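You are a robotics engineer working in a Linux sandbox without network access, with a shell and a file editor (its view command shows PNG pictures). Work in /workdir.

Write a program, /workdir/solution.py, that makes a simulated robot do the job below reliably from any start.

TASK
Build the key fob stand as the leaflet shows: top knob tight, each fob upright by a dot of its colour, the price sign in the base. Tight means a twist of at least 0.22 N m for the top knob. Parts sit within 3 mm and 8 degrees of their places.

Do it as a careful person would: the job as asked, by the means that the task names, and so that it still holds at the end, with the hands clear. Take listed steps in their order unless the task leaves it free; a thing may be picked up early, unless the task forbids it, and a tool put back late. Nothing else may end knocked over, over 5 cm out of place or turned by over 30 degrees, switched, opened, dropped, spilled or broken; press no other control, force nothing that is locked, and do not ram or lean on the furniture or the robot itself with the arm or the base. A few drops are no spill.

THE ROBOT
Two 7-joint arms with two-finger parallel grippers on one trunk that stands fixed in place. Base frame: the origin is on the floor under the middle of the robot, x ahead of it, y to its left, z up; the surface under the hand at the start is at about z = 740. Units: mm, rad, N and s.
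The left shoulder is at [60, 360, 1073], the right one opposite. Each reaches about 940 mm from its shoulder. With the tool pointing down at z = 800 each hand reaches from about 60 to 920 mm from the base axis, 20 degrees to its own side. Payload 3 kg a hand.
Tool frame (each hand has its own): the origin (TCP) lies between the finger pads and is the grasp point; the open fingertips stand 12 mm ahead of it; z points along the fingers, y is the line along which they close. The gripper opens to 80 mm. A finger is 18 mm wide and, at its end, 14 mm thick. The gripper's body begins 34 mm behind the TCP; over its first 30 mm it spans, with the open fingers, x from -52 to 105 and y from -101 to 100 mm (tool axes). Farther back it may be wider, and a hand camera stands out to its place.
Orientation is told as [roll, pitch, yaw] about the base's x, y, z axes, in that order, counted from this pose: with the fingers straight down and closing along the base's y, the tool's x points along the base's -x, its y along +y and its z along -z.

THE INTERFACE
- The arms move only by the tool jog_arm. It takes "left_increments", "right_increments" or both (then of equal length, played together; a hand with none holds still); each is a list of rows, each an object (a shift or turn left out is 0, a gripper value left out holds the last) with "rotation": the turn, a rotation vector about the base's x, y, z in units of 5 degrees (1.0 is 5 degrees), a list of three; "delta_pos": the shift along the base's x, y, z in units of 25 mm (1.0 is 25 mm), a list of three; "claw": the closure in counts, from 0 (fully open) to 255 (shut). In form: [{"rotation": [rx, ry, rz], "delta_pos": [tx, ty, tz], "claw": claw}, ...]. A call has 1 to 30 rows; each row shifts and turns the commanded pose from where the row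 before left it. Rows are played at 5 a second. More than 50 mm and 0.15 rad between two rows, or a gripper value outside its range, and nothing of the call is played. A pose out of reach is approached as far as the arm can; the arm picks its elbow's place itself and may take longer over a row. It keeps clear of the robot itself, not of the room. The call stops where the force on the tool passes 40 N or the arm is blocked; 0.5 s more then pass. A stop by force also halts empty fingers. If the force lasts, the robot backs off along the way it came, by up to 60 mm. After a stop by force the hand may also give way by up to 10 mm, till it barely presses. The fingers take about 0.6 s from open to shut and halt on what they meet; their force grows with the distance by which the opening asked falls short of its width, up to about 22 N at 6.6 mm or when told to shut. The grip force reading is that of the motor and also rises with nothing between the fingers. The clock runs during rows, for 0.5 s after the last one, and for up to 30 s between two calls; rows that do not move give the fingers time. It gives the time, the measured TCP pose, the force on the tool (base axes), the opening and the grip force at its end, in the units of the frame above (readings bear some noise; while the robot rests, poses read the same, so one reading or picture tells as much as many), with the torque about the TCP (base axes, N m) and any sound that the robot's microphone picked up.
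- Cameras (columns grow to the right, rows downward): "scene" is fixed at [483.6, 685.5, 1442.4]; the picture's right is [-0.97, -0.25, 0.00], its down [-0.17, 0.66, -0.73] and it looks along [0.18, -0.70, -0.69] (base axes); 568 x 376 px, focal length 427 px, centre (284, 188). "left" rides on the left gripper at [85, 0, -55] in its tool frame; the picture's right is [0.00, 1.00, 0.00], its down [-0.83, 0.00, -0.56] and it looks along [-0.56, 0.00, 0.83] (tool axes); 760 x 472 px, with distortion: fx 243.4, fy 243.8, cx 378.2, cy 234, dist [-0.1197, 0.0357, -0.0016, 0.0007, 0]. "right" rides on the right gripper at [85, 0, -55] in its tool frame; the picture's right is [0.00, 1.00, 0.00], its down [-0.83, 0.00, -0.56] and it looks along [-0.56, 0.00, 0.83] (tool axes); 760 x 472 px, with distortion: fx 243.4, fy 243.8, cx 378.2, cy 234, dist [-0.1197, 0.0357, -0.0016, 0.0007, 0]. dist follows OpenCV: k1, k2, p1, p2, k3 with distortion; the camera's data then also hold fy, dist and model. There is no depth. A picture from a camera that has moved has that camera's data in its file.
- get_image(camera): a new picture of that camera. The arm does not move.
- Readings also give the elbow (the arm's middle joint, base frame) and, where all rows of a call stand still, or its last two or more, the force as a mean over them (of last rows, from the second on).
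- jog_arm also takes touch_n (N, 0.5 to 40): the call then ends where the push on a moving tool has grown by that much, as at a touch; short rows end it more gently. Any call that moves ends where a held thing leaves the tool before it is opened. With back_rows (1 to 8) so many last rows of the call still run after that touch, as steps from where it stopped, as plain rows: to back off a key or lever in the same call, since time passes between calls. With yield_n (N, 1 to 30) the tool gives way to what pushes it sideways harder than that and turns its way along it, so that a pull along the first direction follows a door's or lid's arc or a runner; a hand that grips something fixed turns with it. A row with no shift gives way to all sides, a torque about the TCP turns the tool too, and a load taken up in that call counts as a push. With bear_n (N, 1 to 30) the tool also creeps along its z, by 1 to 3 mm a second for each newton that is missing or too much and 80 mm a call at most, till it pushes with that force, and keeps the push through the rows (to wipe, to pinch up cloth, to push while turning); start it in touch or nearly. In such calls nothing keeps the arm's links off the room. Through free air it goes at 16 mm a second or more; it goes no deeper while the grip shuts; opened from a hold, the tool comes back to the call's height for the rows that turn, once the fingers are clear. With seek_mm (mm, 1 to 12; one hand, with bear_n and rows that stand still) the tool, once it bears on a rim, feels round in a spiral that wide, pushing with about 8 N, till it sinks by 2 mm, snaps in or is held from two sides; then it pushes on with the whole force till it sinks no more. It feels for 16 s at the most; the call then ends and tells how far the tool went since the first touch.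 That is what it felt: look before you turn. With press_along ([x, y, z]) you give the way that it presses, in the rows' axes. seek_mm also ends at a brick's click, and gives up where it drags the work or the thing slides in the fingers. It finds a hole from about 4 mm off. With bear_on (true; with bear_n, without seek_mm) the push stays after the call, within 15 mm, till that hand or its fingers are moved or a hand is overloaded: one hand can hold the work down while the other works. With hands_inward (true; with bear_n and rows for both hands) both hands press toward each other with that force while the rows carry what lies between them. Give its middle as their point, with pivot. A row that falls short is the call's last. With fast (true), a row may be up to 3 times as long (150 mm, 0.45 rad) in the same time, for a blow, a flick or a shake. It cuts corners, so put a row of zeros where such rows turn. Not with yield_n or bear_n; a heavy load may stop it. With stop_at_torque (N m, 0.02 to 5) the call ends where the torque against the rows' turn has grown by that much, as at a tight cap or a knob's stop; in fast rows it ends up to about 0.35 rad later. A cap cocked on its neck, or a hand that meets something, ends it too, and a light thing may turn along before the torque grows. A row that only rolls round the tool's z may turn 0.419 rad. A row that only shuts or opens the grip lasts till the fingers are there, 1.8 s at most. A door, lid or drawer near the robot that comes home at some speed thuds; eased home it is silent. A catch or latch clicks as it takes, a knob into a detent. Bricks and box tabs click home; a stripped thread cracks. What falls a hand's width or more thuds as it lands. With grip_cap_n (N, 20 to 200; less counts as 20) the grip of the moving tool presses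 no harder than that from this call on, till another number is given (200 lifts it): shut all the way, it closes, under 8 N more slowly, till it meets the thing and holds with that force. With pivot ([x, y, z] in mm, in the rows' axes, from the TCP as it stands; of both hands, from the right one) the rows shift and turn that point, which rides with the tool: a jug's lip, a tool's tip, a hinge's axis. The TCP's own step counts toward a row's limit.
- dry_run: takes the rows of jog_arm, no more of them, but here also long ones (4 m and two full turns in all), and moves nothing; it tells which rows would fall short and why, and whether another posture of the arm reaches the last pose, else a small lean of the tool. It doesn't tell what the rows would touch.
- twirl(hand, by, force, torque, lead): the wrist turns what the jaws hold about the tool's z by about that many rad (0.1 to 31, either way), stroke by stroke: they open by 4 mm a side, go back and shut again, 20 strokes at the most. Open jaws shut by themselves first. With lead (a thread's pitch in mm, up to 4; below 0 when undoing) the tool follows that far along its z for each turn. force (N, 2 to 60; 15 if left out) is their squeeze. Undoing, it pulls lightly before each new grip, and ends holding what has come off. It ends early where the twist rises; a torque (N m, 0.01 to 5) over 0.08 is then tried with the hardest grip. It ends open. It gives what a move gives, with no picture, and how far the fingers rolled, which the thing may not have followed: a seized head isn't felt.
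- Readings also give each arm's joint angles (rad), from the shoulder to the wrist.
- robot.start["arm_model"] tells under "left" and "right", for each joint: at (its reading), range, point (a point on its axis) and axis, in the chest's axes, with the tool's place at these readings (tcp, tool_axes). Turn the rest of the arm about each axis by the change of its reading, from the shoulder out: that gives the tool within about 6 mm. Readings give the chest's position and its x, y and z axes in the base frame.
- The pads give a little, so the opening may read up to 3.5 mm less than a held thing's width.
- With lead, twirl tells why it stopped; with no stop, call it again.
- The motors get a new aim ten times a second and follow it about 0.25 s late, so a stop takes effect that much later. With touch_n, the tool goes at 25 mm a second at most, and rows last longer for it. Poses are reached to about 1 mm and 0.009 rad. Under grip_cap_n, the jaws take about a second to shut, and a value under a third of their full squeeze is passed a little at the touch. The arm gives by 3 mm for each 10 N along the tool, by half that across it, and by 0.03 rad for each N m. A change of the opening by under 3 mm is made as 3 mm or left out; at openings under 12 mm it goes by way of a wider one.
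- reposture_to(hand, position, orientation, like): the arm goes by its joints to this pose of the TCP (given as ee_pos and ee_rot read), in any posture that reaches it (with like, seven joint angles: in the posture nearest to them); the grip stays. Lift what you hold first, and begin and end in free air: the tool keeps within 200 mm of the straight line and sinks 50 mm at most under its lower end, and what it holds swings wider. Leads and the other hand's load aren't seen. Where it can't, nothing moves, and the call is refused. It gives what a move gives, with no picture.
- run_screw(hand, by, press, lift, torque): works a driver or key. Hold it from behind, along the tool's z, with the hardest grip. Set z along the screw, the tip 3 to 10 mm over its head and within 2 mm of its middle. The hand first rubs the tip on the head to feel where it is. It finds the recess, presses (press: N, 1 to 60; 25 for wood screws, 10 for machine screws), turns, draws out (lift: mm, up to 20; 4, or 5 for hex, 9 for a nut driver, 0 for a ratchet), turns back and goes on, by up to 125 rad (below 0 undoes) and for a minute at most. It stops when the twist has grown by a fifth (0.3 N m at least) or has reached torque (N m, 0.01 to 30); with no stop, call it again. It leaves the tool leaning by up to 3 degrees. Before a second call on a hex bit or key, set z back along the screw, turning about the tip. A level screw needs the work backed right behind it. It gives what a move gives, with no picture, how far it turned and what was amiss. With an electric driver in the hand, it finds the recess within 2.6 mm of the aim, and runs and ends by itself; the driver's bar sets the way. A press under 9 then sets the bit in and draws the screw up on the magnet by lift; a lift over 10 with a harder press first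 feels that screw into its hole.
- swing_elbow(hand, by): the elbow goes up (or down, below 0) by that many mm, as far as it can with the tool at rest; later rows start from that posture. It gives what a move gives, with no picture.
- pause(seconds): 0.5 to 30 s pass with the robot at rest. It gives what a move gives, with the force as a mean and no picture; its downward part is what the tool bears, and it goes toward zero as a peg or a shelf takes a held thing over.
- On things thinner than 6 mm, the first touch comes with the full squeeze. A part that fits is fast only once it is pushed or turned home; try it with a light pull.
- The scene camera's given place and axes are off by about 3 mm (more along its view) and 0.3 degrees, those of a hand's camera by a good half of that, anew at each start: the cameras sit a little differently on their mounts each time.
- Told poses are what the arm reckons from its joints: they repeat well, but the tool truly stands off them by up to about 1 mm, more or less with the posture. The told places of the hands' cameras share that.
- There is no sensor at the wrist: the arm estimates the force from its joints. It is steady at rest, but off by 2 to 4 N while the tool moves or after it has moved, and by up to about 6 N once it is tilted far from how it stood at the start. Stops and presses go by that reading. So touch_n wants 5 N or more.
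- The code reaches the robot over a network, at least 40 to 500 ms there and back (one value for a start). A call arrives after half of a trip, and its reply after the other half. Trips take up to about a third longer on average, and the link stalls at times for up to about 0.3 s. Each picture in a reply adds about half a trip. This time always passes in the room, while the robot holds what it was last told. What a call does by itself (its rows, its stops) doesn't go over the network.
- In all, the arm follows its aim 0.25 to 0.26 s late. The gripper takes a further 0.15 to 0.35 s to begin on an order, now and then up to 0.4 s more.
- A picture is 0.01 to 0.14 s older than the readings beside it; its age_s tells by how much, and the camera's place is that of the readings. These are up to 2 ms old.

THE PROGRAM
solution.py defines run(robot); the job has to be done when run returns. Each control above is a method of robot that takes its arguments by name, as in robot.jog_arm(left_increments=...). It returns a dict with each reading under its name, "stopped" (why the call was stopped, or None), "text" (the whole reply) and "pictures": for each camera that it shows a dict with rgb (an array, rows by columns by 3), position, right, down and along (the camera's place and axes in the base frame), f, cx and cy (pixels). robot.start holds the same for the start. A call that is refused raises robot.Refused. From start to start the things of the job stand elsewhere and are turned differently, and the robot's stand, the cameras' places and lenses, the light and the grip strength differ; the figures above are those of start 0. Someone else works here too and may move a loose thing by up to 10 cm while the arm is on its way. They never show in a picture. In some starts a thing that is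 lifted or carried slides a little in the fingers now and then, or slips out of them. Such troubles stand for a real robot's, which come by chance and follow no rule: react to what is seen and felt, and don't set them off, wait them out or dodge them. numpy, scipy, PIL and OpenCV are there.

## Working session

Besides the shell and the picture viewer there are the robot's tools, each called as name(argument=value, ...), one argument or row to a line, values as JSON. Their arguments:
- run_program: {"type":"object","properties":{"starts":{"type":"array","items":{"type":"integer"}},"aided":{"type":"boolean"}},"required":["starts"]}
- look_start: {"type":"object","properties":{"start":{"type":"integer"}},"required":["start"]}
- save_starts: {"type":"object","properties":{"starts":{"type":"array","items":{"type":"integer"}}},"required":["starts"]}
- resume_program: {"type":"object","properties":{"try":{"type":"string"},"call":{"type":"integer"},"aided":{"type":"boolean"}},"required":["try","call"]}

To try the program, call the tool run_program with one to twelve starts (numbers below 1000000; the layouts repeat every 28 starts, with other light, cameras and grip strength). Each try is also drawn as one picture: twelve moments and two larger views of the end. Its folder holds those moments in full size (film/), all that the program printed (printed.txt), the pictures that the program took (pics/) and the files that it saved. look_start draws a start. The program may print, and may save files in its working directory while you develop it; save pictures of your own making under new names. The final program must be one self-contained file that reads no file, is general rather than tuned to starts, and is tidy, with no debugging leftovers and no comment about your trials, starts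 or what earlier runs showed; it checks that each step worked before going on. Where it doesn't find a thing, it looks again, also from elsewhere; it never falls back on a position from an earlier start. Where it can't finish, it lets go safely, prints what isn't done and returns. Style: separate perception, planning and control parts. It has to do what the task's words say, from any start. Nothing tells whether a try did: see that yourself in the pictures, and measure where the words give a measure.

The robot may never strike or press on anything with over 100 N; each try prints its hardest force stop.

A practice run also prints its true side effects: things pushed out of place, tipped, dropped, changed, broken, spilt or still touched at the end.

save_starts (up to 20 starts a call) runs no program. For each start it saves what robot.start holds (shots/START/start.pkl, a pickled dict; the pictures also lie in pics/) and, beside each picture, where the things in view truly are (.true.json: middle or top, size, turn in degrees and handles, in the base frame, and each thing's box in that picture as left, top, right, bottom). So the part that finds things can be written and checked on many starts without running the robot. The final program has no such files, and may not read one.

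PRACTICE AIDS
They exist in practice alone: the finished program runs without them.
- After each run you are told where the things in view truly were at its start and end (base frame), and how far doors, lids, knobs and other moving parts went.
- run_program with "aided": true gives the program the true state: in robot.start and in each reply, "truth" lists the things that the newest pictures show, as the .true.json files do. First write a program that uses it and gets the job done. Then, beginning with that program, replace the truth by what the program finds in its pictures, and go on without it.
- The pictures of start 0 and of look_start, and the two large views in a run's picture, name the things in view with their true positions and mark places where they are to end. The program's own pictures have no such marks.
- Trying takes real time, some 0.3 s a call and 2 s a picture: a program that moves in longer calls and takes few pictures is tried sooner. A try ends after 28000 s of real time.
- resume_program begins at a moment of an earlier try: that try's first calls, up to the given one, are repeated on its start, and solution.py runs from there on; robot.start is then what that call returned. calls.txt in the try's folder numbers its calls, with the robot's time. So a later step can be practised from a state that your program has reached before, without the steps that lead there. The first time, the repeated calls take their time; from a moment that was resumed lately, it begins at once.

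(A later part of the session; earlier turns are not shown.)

```bash
cd /workdir; wc -l src/*; cat dev/build.sh; cat src/a_model.py
```

```text
  362 src/a_model.py
  566 src/b_perception.py
  577 src/c_planning.py
  154 src/d_control.py
  328 src/e_job.py
 1987 total
#!/bin/sh
cd /workdir
if [ "$1" = final ]; then cat src/*.py > solution.py; else cat src/*.py dev/trace.py "$@" > solution.py; fi
python3 -c "import ast;ast.parse(open('solution.py').read())" && wc -l solution.py
"""Builds the key fob stand of the leaflet with two arms and their hand cameras.

Sections: geometry, model of the parts, perception, planning, control, the job.
Lengths are in mm, angles in degrees, poses are 4 x 4 matrices in the base frame.
"""
import itertools
from dataclasses import dataclass, field, replace
from functools import cached_property, lru_cache

import cv2
import numpy as np
from scipy import ndimage
from scipy.spatial.transform import Rotation

# =============================================================================
# Geometry
# =============================================================================

UP = np.array([0.0, 0.0, 1.0])


def shift(x=0.0, y=0.0, z=0.0):
    pose = np.eye(4)
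    pose[:3, 3] = x, y, z
    return pose


def turn(axis, angle):
    i, j = {"x": (1, 2), "y": (2, 0), "z": (0, 1)}[axis]
    cos, sin = np.cos(np.radians(angle)), np.sin(np.radians(angle))
    pose = np.eye(4)
    pose[[i, i, j, j], [i, j, i, j]] = cos, -sin, sin, cos
    return pose


def motion(step):
    """The pose for a shift (first three numbers) and a rotation vector (last three)."""
    pose = shift(*step[:3])
    pose[:3, :3] = Rotation.from_rotvec(step[3:], degrees=True).as_matrix()
    return pose


def step_between(start, end):
    """Shift and rotation vector, in base axes, that lead from one pose to another."""
    spin = Rotation.from_matrix(end[:3, :3] @ start[:3, :3].T).as_rotvec(degrees=True)
    return end[:3, 3] - start[:3, 3], spin


def raised(pose, height):
    return shift(z=height) @ pose


def apply(pose, points):
    return points @ pose[:3, :3].T + pose[:3, 3]


def placed(poses, points):
    """The points at each of many poses."""
    return np.float32(points) @ np.float32(poses[:, :3, :3].transpose(0, 2, 1)) + np.float32(poses[:, None, :3, 3])


def inverse(pose):
    return np.linalg.inv(pose)


def length(vectors):
    return np.sqrt(np.einsum("...i,...i", vectors, vectors))


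def unit(vectors):
    return vectors / np.maximum(length(vectors), 1e-9)[..., None]


def wrap(angle, period=360.0):
    return (angle + period / 2) % period - period / 2


def bearing(vectors):
    return np.degrees(np.arctan2(vectors[..., 1], vectors[..., 0]))


def levelled(pose):
    return shift(*pose[:3, 3]) @ turn("z", bearing(pose[:3, 0]))


def tilt(pose):
    return np.degrees(np.arccos(np.clip(pose[2, 2], -1, 1)))


# =============================================================================
# Model of the parts and of the hand
# =============================================================================

TABLE_Z = 740.0

# Mean and spread of (log brightness, log red/green, log green/blue), relative to the table top.
TONES = {
    "table": ((0.0, 0.0, 0.0), (0.5, 0.06, 0.07)),
    "pad": ((-1.2, 0.05, 0.08), (0.4, 0.06, 0.07)),
    "white": ((0.8, 0.07, 0.1), (0.25, 0.06, 0.06)),
    "walnut": ((-0.6, 0.33, 0.25), (0.5, 0.09, 0.09)),
    "beech": ((0.1, 0.22, 0.36), (0.55, 0.06, 0.09)),
    "orange": ((-0.4, 0.66, 0.65), (0.55, 0.13, 0.2)),
    "yellow": ((-0.2, 0.3, 1.2), (0.55, 0.1, 0.35)),
    "red": ((-0.5, 0.85, 0.2), (0.6, 0.25, 0.12)),
    "blue": ((-0.4, -0.25, -0.38), (0.6, 0.17, 0.16)),
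    "green": ((-0.4, -0.35, 0.48), (0.6, 0.22, 0.15)),
    "bore": ((-2.1, 0.4, 0.3), (0.4, 0.25, 0.3)),
    "slot": ((-0.9, 0.28, 0.46), (0.3, 0.06, 0.09)),
}
COLOURS = list(TONES)
TONE_MEANS = np.array([mean for mean, _ in TONES.values()], np.float32)
TONE_SPREADS = np.array([spread for _, spread in TONES.values()], np.float32)
TABLE = COLOURS.index("table")
PLAIN = [COLOURS.index(name) for name in ("table", "pad")]
HOLLOW = [COLOURS.index(name) for name in ("bore", "slot")]
UNKNOWN = -1


@dataclass(eq=False)
class Solid:
    """A box, or a cylinder about its z axis. One without thickness is a mark on a surface."""
    frame: np.ndarray
    half: np.ndarray
    colour: int
    round: bool

    @property
    def is_mark(self):
        return self.half[2] < 0.1

    def edges(self, spacing, eye=None):
        """Points and tangents along the edges, and along the outline as seen from `eye`."""
        points, tangents = [], []

        def line(middle, axis):
            count = int(np.clip(2 * self.half[axis] / spacing, 1, 60))
            along = np.outer((np.arange(count) + 0.5) * 2 / count - 1, np.eye(3)[axis])
            points.append(middle + along * self.half)
            tangents.append(np.tile(np.eye(3)[axis], (count, 1)))

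        ends = (0,) if self.is_mark else (-1, 1)
        if self.round:
            radius = self.half[0]
            count = 4 * int(np.clip(np.pi * radius / 2 / spacing, 2, 40))
            angles = np.arange(count) * 2 * np.pi / count
            ring = np.c_[np.cos(angles), np.sin(angles), 0 * angles]
            for end in ends:
                points.append(radius * ring + end * self.half[2] * UP)
                tangents.append(np.cross(UP, ring))
            if eye is not None:
                eye = apply(inverse(self.frame), eye)
                aside = np.arccos(radius / max(length(eye[:2]), radius))
                angles = np.arctan2(eye[1], eye[0]) + np.array([-aside, aside])
            for angle in angles if self.half[2] > spacing else ():
                line(radius * np.array([np.cos(angle), np.sin(angle), 0]), 2)
        else:
            for side, end in itertools.product((-1, 1), ends):
                line(self.half * (0, side, end), 0)
                line(self.half * (side, 0, end), 1)
                if end:
                    line(self.half * (side, end, 0), 2)
        return apply(self.frame, np.vstack(points)), np.vstack(tangents) @ self.frame[:3, :3].T

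    def surface(self, spacing):
        ticks = [np.linspace(-1, 1, int(2 * half / spacing) + 2) for half in self.half]
        cube = np.stack(np.meshgrid(*ticks), -1).reshape(-1, 3)
        cube = cube[np.abs(cube).max(1) == 1]
        if self.round:
            cube[:, :2] = unit(cube[:, :2]) * np.abs(cube[:, :2]).max(1, keepdims=True)
        return apply(self.frame, cube * self.half)


def box(colour, xs, ys, zs, frame=np.eye(4), round=False):
    """Each extent is a (low, high) pair, or a size that is centred on zero."""
    spans = np.array([(-s / 2, s / 2) if np.isscalar(s) else sorted(s) for s in (xs, ys, zs)], float)
    colour = UNKNOWN if colour is None else COLOURS.index(colour)
    return Solid(frame @ shift(*spans.mean(1)), np.ptp(spans, axis=1) / 2, colour, round)


def cylinder(colour, diameter, zs, frame=np.eye(4)):
    return box(colour, diameter, diameter, zs, frame, round=True)


def mark(z):
    return z - 0.05, z + 0.05


@dataclass(eq=False)
class Body:
    """A rigid thing. Its origin is under its middle, and z is up when it stands as it should."""
    name: str
    solids: list
    height: float = 0.0
    symmetry: float = 360.0    # it looks the same after this turn about z; 0 for round things
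    reversible: bool = False   # it looks the same upside down
    grip_width: float = 0.0
    grip_height: float = 0.0
    delicacy: float = 1.0      # how much it matters that it is set down gently
    pose: np.ndarray = field(default_factory=shift)
    riders: list = field(default_factory=list)

    def family(self):
        return [self] + [body for rider in self.riders for body in rider.family()]

    def move_to(self, pose):
        change = pose @ inverse(self.pose)
        for body in self.family():
            body.pose = change @ body.pose

    def surface(self, spacing):
        return apply(self.pose, np.vstack([solid.surface(spacing) for solid in self.solids if not solid.is_mark]))

    @property
    def middle(self):
        return apply(self.pose, UP * self.height / 2)

    @property
    def flat(self):
        return self.solids[0].half[0] < 5

    @property
    def tipped(self):
        return bool(tilt(self.pose) > 6)


BASE_THICKNESS, POST_TOP, STUD_TOP, KNOB_THREAD = 24.0, 200.0, 215.0, 6.0
DISC_THICKNESS, SLOT_DEPTH = 16.0, 12.0
RACK_THICKNESS, RACK_FLOOR = 14.0, 4.0
SIGN_SLOT = shift(x=-118.0, z=BASE_THICKNESS - SLOT_DEPTH)
UPRIGHT_DISC = turn("y", 90)
# Colour: tier, distance of the slots from the post, distance of the dots, bearing of the first.
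FOB_PLACES = {
    "red": ("large tier", 76.0, 64.0, 0),
    "blue": ("large tier", 76.0, 64.0, 45),
    "green": ("small tier", 40.0, 28.0, 0),
}


def make_base():
    """The origin is under the post, and the sign's slot lies toward -x."""
    return Body("base", [
        box("walnut", (-135, 75), 150, (0, BASE_THICKNESS)),
        box("bore", 7.7, 51, mark(SLOT_DEPTH), SIGN_SLOT),
        box("beech", 14, 14, (BASE_THICKNESS, POST_TOP)),
        cylinder(None, 6, (POST_TOP, STUD_TOP)),
    ], STUD_TOP, grip_width=14, grip_height=POST_TOP - 16)


def make_sleeve(name, colour, height):
    solids = [cylinder(colour, 32, (0, height))] + [cylinder("bore", 20.1, mark(z)) for z in (0, height)]
    return Body(name, solids, height, symmetry=0, reversible=True, grip_width=32,
                grip_height=max(height - 6, 18))


def make_tier(name, diameter):
    solids = [cylinder("beech", diameter, (0, DISC_THICKNESS)),
              cylinder("beech", 34, (DISC_THICKNESS, 30)),
              box("slot", 14.5, 14.5, mark(30))]
    for colour, (tier, slot, dot, first) in FOB_PLACES.items():
        for angle in range(first, 360, 90) if tier == name else ():
            solids.append(box("slot", 7.7, 29, mark(DISC_THICKNESS), turn("z", angle) @ shift(slot)))
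            solids.append(cylinder(colour, 9, mark(DISC_THICKNESS), turn("z", angle) @ shift(dot)))
    return Body(name, solids, 30, symmetry=90, grip_width=34, grip_height=32, delicacy=3)


def make_knob():
    solids = [cylinder("walnut", 36, (1, 22)), cylinder("walnut", 33, (0, 24))]
    return Body("knob", solids, 24, symmetry=0, grip_width=36, grip_height=17)


def make_fob(colour):
    """Like the sign, it faces along x. It has a ring on top and an emblem on each face."""
    return Body(f"{colour} fob", [
        box(colour, 7, 28, (0, 32)),
        cylinder(colour, 28, 7, shift(z=32) @ UPRIGHT_DISC),
        cylinder(None, 21, 2.5, shift(z=57.5) @ UPRIGHT_DISC),
        *(cylinder(None, 15, mark(face), shift(z=28) @ UPRIGHT_DISC) for face in (-3.5, 3.5)),
    ], 68, symmetry=180, grip_width=28, grip_height=39)


def make_rack():
    rack = Body("rack", [box("beech", 156, 180, (0, RACK_THICKNESS))], RACK_THICKNESS, pose=np.eye(4))
    for (column, colour), row in itertools.product(enumerate(FOB_PLACES), range(4)):
        fob = make_fob(colour)
        fob.pose = shift(40 * row - 60, 62 - 62 * column, RACK_FLOOR)
        rack.riders.append(fob)
    return rack


def make_holder():
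    sign = Body("sign", [box("yellow", 7, 50, (0, 40))], 40, symmetry=180, grip_width=50, grip_height=34,
                pose=shift(z=RACK_FLOOR))
    return Body("holder", [box("beech", 36, 72, (0, RACK_THICKNESS))], RACK_THICKNESS, symmetry=180,
                pose=np.eye(4), riders=[sign])


def make_hand(opening, pose=np.eye(4)):
    """The gripper with its camera and the arm's last link, in the tool frame."""
    gap = opening / 2
    solids = [box(None, 42, 206, (-100, -34)),
              box(None, (-52, -21), 36, (-80, -46)),
              box(None, (77, 113), 28, (-83, -49)),
              box(None, (21, 55), 28, (-100, -80)),
              box(None, (55, 80), 28, (-92, -68)),
              cylinder(None, 92, (-260, -105)),
              box(None, 70, (0, 100), (-165, -120)),
              box(None, 40, (-100, 0), (-125, -100))]
    for side in (-1, 1):
        solids.append(box(None, 18, (side * gap, side * (gap + 14)), (-10, 12)))
        solids.append(box(None, 21, (side * (gap + 3), side * (gap + 27)), (-34, -10)))
    return Body("hand", solids, pose=pose)


def make_pads(opening, pose):
    """The camera's side of the dark finger pads; their uneven faces and their roots are masked."""
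    gap, solids = opening / 2, []
    for side in (-1, 1):
        solids.append(box("pad", (0, 8.75), (side * (gap + 0.5), side * (gap + 9.4)), (-7, 9.5)))
        solids.append(box(None, 19, (side * (gap - 1), side * (gap + 1.5)), (-8, 10)))
        solids.append(box(None, 19, (side * (gap - 1), side * (gap + 14)), (-10, -4)))
    return Body("pads", solids, pose=pose)


class Scene:
    """The solids of some bodies where they stand now, for casting rays and taking distances."""

    def __init__(self, bodies):
        self.solids = [solid for body in bodies for solid in body.solids]
        frames = np.array([body.pose @ solid.frame for body in bodies for solid in body.solids])
        self.axes, self.centres = frames[:, :3, :3], frames[:, :3, 3]
        self.half = np.array([solid.half for solid in self.solids])
        self.round = np.array([solid.round for solid in self.solids])
        self.colours = np.array([solid.colour for solid in self.solids] + [TABLE])

    def cast(self, origin, directions):
        """Depth and index of the solid that each ray meets first; -1 stands for the table behind."""
        toward = self.centres - origin
        near = (toward @ directions.T) ** 2 > (length(toward) ** 2 - length(self.half) ** 2)[:, None]
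        solid, ray = np.nonzero(near)
        start = np.einsum("sji,sj->si", self.axes, -toward)[solid]
        heading = np.einsum("kji,kj->ki", self.axes[solid], directions[ray]) + 1e-12
        half, round = self.half[solid], self.round[solid]
        middle, spread = -start / heading, half / np.abs(heading)
        speed = (heading[round, :2] ** 2).sum(1)
        closest = -(start[round, :2] * heading[round, :2]).sum(1) / speed
        chord = closest ** 2 - ((start[round, :2] ** 2).sum(1) - half[round, 0] ** 2) / speed
        middle[round, :2] = closest[:, None]
        spread[round, :2] = (np.sign(chord) * np.sqrt(np.abs(chord)))[:, None]
        entry, leave = (middle - spread).max(1), (middle + spread).min(1)
        hits = np.flatnonzero((entry > 0) & (entry < leave))
        hits = hits[np.argsort(-entry[hits])]
        depth, first = np.full(len(directions), np.inf), np.full(len(directions), -1)
        depth[ray[hits]], first[ray[hits]] = entry[hits], solid[hits]
        return depth, first

    def covers(self, point, margin=5.0):
        local = np.einsum("sji,sj->si", self.axes, point - self.centres)
        local[self.round, :2] = length(local[self.round, :2])[:, None]
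        return bool((np.abs(local) < self.half + margin).all(1).any())
```

```bash
cd /workdir; cat src/e_job.py
```

```text
# =============================================================================
# The job
# =============================================================================

PATIENCE = 14           # steps in a row that may seat nothing
KNOB_TORQUE = 0.45      # N m
SURVEY_SPOTS = {"left": ((540, 170), (700, 130), (740, 400), (540, 470)),
                "right": ((540, -130), (700, -70), (740, -330), (540, -430))}
# Where to feel for a hole that was missed, in mm along the part's own axes.
PECKS = ((0, 0), (0.8, 0), (-0.8, 0), (0, 0.9), (0, -0.9), (1.6, 0), (-1.6, 0), (0.8, 0.9), (-0.8, 0.9),
         (0.8, -0.9), (-0.8, -0.9), (2.4, 0), (-2.4, 0))


class Job:
    def __init__(self, robot):
        self.arms = {side: Arm(robot, side) for side in ("left", "right")}
        self.bench = Bench()
        self.planner = Planner(self.bench, {side: arm.shoulder for side, arm in self.arms.items()})
        self.seats = all_seats(self.bench)
        self.seated = {}        # the parts that are in place, each with its seat
        self.lost = []          # things that have to be looked for
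        self.way_back = None    # how to put back what a hand holds
        self.knob_tight = False

    @property
    def to_place(self):
        return [part for part in self.bench.parts if part not in self.seated]

    def free_seats(self, name):
        return [seat for seat in self.seats[name] if seat not in self.seated.values()]

    # ---- the steps of the leaflet ----

    def build(self):
        self.survey()
        most, idle = 0, 0
        while self.to_place:
            try:
                self.recover()
                self.next_step()
            except Setback as setback:
                print(f"Trying again, as {setback}.")
                self.note_lost(setback.lost)
            most, idle = (len(self.seated), 0) if len(self.seated) > most else (most, idle + 1)
            if idle > PATIENCE:
                raise Setback("the work does not get on")

    def next_step(self):
        if self.bench.knob in self.seated and not self.knob_tight:
            return self.tighten_knob()
        for name in dict.fromkeys(part.name for part in self.to_place):
            parts = sorted((part for part in self.to_place if part.name == name), key=lambda part: not part.tipped)
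            on_post = parts[0] in self.bench.stack
            actions = (self.move_base_for, self.bring) if on_post else (self.bring, self.move_stand_for)
            if any(action(part) for action, part in itertools.product(actions, parts)):
                return
            if on_post:
                break
        if self.to_place:
            raise Setback(f"no arm can take the {self.to_place[0].name} to its place", self.to_place[0])

    def bring(self, part):
        """Takes a part to its seat or to a better place on the table, if an arm can."""
        seats = self.free_seats(part.name)
        transfer = self.choose(self.planner.transfers(part, seats)) or self.choose(self.planner.relays(part, seats))
        if transfer:
            self.carry_out(transfer)
        return bool(transfer)

    def tighten_knob(self):
        base, knob = self.bench.base, self.bench.knob
        side, pose = self.planner.knob_grip()
        arm = self.arms[side]
        self.reach_for(arm, base, Hold(inverse(levelled(base.pose)) @ pose, knob.grip_width))
        tight = any(arm.run_down(knob) and arm.wring(shift(*arm.pose[:3, 3] - pose[:3, 3]) @ pose, KNOB_TORQUE)
                    for _ in range(7))
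        self.withdraw(arm)
        knob.move_to(self.seated[knob].pose(-KNOB_THREAD))
        if not tight:
            raise Setback("the knob does not come tight")
        self.confirm(arm, knob)
        self.knob_tight = True

    # ---- looking ----

    def survey(self):
        for height in (325, 290, 360):
            views = []
            for side, arm in self.arms.items():
                self.overhead(arm, tool_pose((*arm.pose[:2, 3], TABLE_Z + height)))
                self.overhead(arm, arm.rest_pose)
            for side, arm in self.arms.items():
                shots = []
                for spot in SURVEY_SPOTS[side]:
                    self.overhead(arm, tool_pose((*spot, TABLE_Z + height)))
                    shots.append(arm.picture())
                self.overhead(arm, arm.rest_pose)
                arm.camera.calibrate(shots)
                views += [arm.camera.view(*shot) for shot in shots]
            missing = self.bench.survey(views)
            if not missing:
                return
        raise Setback("these are not to be seen: " + ", ".join(thing.name for thing in missing))

    def views_of(self, point, above):
        """Pictures of a point from one side after the other."""
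        sides = sorted(self.arms, key=lambda side: length(self.arms[side].shoulder - point))
        for side, aside in itertools.product(sides, (0, 60, -60, 120, -120)):
            arm = self.arms[side]
            if self.try_travel(arm, self.planner.viewpoint(side, point, aside, 30, above)):
                arm.open(80)
                yield arm.look()

    def find(self, body):
        """Looks for a body around the place where it last was, and then from close by."""
        views, around = [], np.r_[body.middle[:2], TABLE_Z]
        for view in self.views_of(around, 170):
            views.append(view)
            if len(views) >= 2 and self.bench.search(body, views, around, 200 + 40 * len(views)):
                closer = list(itertools.islice(self.views_of(body.middle, 90), 3)) if body.tipped else []
                if not closer or self.bench.search(body, closer, body.middle, 60):
                    return
        raise Setback(f"the {body.name} is not to be seen")

    def measure(self, arm, body):
        """Measures a body from where the hand is."""
        view, whole = arm.look(), self.bench.whole_of(body)
        if not self.bench.refine(whole, [view]):
            raise Setback(f"the {whole.name} is not where it was", whole)
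        if body is not whole and not self.bench.refine(body, [view], ROUGH if body.tipped else FINE):
            raise Setback(f"the {body.name} is not where it was", body)
        return view

    def confirm(self, arm, part):
        """Makes sure that a part sits where it was put."""
        if part in self.bench.stack:
            self.travel(arm, self.planner.viewpoint(arm.side, part.middle))
        if not self.bench.sits(part, [arm.look()]):
            raise Setback(f"the {part.name} does not sit in its place", part)

    # ---- after a setback ----

    def note_lost(self, body):
        if body and body not in self.lost:
            self.lost.append(body)

    def recover(self):
        self.free_hands()
        while self.lost:
            body = self.lost[0]
            self.find(body)
            self.lost.remove(body)
            self.seated.pop(body, None)
            for seat in self.free_seats(body.name) if body in self.bench.parts else ():
                if seat.holds(body):
                    self.seated[body] = seat
                    self.bench.set_host(body, seat.host)

    def free_hands(self):
        """Puts what a hand holds back where it came from or, failing that, on a free spot."""
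        for arm in self.arms.values():
            if arm.load:
                transfer, self.way_back = self.way_back, None
                if not transfer:
                    self.note_lost(arm.load)
                    transfer = self.planner.way_down(arm.side, arm.load, Hold(arm.grip, arm.load_width))
                arm.follow(self.planner.carry_route(transfer, arm.aim))
                self.insert(arm, transfer)

    # ---- moving about ----

    def overhead(self, arm, pose):
        if not arm.is_at(pose):
            arm.move([pose])

    def route(self, arm, pose):
        return self.planner.route(arm.side, arm.aim, pose, arm.opening)

    def make_way_for(self, arm):
        for other in self.arms.values():
            if other is not arm and not other.is_at(other.rest_pose):
                other.move(self.route(other, other.rest_pose))

    def travel(self, arm, pose):
        self.make_way_for(arm)
        arm.move(self.route(arm, pose))

    def try_travel(self, arm, pose):
        self.make_way_for(arm)
        possible = arm.can_follow(self.route(arm, pose))
        if possible:
            self.travel(arm, pose)
        return possible

    def withdraw(self, arm):
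        arm.move([self.planner.hover(arm.aim, round(arm.opening))], 15)

    # ---- handling the parts ----

    def choose(self, transfers):
        """The first of these transfers that the robot says it can follow."""
        for transfer in transfers[:12]:
            arm, pick = self.arms[transfer.side], transfer.pick_pose()
            self.make_way_for(arm)
            way = self.planner.carry_route(transfer, raised(pick, self.planner.lift(transfer.part)))
            if arm.can_follow(self.route(arm, pick)) and arm.can_follow(self.route(arm, pick) + way + [transfer.place_pose()]):
                return transfer
        return None

    def carry_out(self, transfer):
        arm, part, seat = self.arms[transfer.side], transfer.part, transfer.seat
        hides_view = "tier" in part.name
        if hides_view and seat.host:
            self.travel(arm, transfer.ready_pose())
            self.measure(arm, seat.host)
        self.reach_for(arm, part, transfer.hold)
        lifted = raised(arm.aim, self.planner.lift(part))
        way = self.planner.carry_route(transfer, lifted)
        self.way_back = self.planner.way_back(transfer)
        arm.grasp(part, transfer.hold)
        self.bench.set_host(part, None)
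        arm.move([lifted], 6)
        arm.follow(way)
        if seat.host:
            grip = self.bench.grip_seen(part, arm.look() if hides_view else self.measure(arm, seat.host), arm.grip)
            if grip is None:
                self.way_back = None
                raise Setback(f"the {part.name} has shifted in the fingers")
            arm.carry(part, grip)
        self.insert(arm, transfer)
        if seat.host:
            self.confirm(arm, part)
            self.seated[part] = seat

    def reach_for(self, arm, body, hold):
        """Brings the open fingers around a body, after a look at it from just above."""
        self.travel(arm, self.planner.hover(body.pose @ hold.pose, hold.opening))
        arm.open(hold.opening)
        self.measure(arm, body)
        pose = (body.pose if body.tipped else levelled(body.pose)) @ hold.pose
        arm.move([raised(pose, arm.aim[2, 3] - pose[2, 3])])
        if hold.shallow:
            left = arm.feel(raised(pose, -3), 1.5) - 3
            body.move_to(raised(body.pose, left + TIP_CLEARANCE))
            arm.move([raised(arm.aim, TIP_CLEARANCE)])
        else:
            left = arm.feel(pose, 5, 9)
        if left > 2:
            self.withdraw(arm)
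            raise Setback(f"something is in the way of the fingers at the {body.name}", body)

    def insert(self, arm, transfer):
        """Lowers the load into its seat, feeling about for the hole if need be, and lets go."""
        part, seat = transfer.part, transfer.seat
        for peck in PECKS:
            seated = seat.pose() @ transfer.twin @ shift(*peck) @ arm.grip
            arm.move([raised(seated, arm.aim[2, 3] - seated[2, 3])])
            left = arm.feel(raised(seated, seat.entry - 12 if seat.slides else -3), 1.5 if transfer.hold.shallow else 3)
            if left < 7 or not seat.entry:
                break
            arm.play([raised(arm.aim, 4)])
        else:
            arm.move([transfer.ready_pose()], 6)
            raise Setback(f"the {part.name} does not go into its place")
        if seat.slides:
            arm.feel(raised(seated, transfer.drop), 5, 9)
        arm.open(transfer.hold.opening)
        part.move_to(righted(part, seat.pose() @ transfer.twin))
        self.bench.set_host(part, seat.host)
        self.withdraw(arm)

    # ---- handling the stand ----

    def move_base_for(self, part):
        """Moves the base by its post, if that makes the rest of the stack easier."""
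        base, stack = self.bench.base, self.bench.stack
        spot = None if part.tipped else self.planner.better_spot(stack[stack.index(part):])
        if spot is None:
            return False
        goal = shift(*(spot - base.pose[:2, 3])) @ base.pose
        for side, grip in self.planner.post_grips(goal)[:12]:
            arm = self.arms[side]
            self.make_way_for(arm)
            if arm.can_follow(self.route(arm, base.pose @ grip) + [goal @ grip]):
                self.shift_stand(arm, Hold(grip, base.grip_width), goal)
                return True
        return False

    def move_stand_for(self, part):
        """Moves and turns the stand by its knob, if that brings the part or its seat within reach."""
        base = self.bench.base
        names = dict.fromkeys(other.name for other in [part, *self.to_place])
        goal = self.planner.stand_goal(part, [self.free_seats(name) for name in names])
        if goal is not None:
            side, pose = self.planner.knob_grip(wrap(bearing(base.pose[:3, 0]) - bearing(goal[:3, 0]) - 170) + 170, goal[:2, 3])
            self.shift_stand(self.arms[side], Hold(inverse(levelled(base.pose)) @ pose, self.bench.knob.grip_width), goal)
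        return goal is not None

    def shift_stand(self, arm, hold, goal):
        """Lifts the stand a little and sets it down at the goal."""
        base = self.bench.base
        self.reach_for(arm, base, hold)
        height = arm.pose[2, 3]
        arm.grasp(base, hold)
        end = goal @ arm.grip
        end = raised(end, height - end[2, 3])
        arm.move([raised(arm.aim, STAND_LIFT + 3), raised(end, STAND_LIFT + 3)], 10, 5)
        arm.feel(raised(end, -3), 3, 14)
        arm.open(hold.opening)
        base.move_to(goal)
        self.withdraw(arm)
        self.travel(arm, self.planner.viewpoint(arm.side, base.middle))
        self.measure(arm, base)

    def finish(self):
        self.free_hands()
        self.make_way_for(None)


def run(robot):
    job = Job(robot)
    try:
        job.build()
    except (Setback, robot.Refused) as trouble:
        print(f"Stopped, as {trouble}.")
    job.finish()
    undone = [f"{part.name} not in place" for part in job.to_place] + ["knob not tight"] * (not job.knob_tight)
    print("Not done: " + ", ".join(undone) + "." if undone else "The key fob stand is built.")
```

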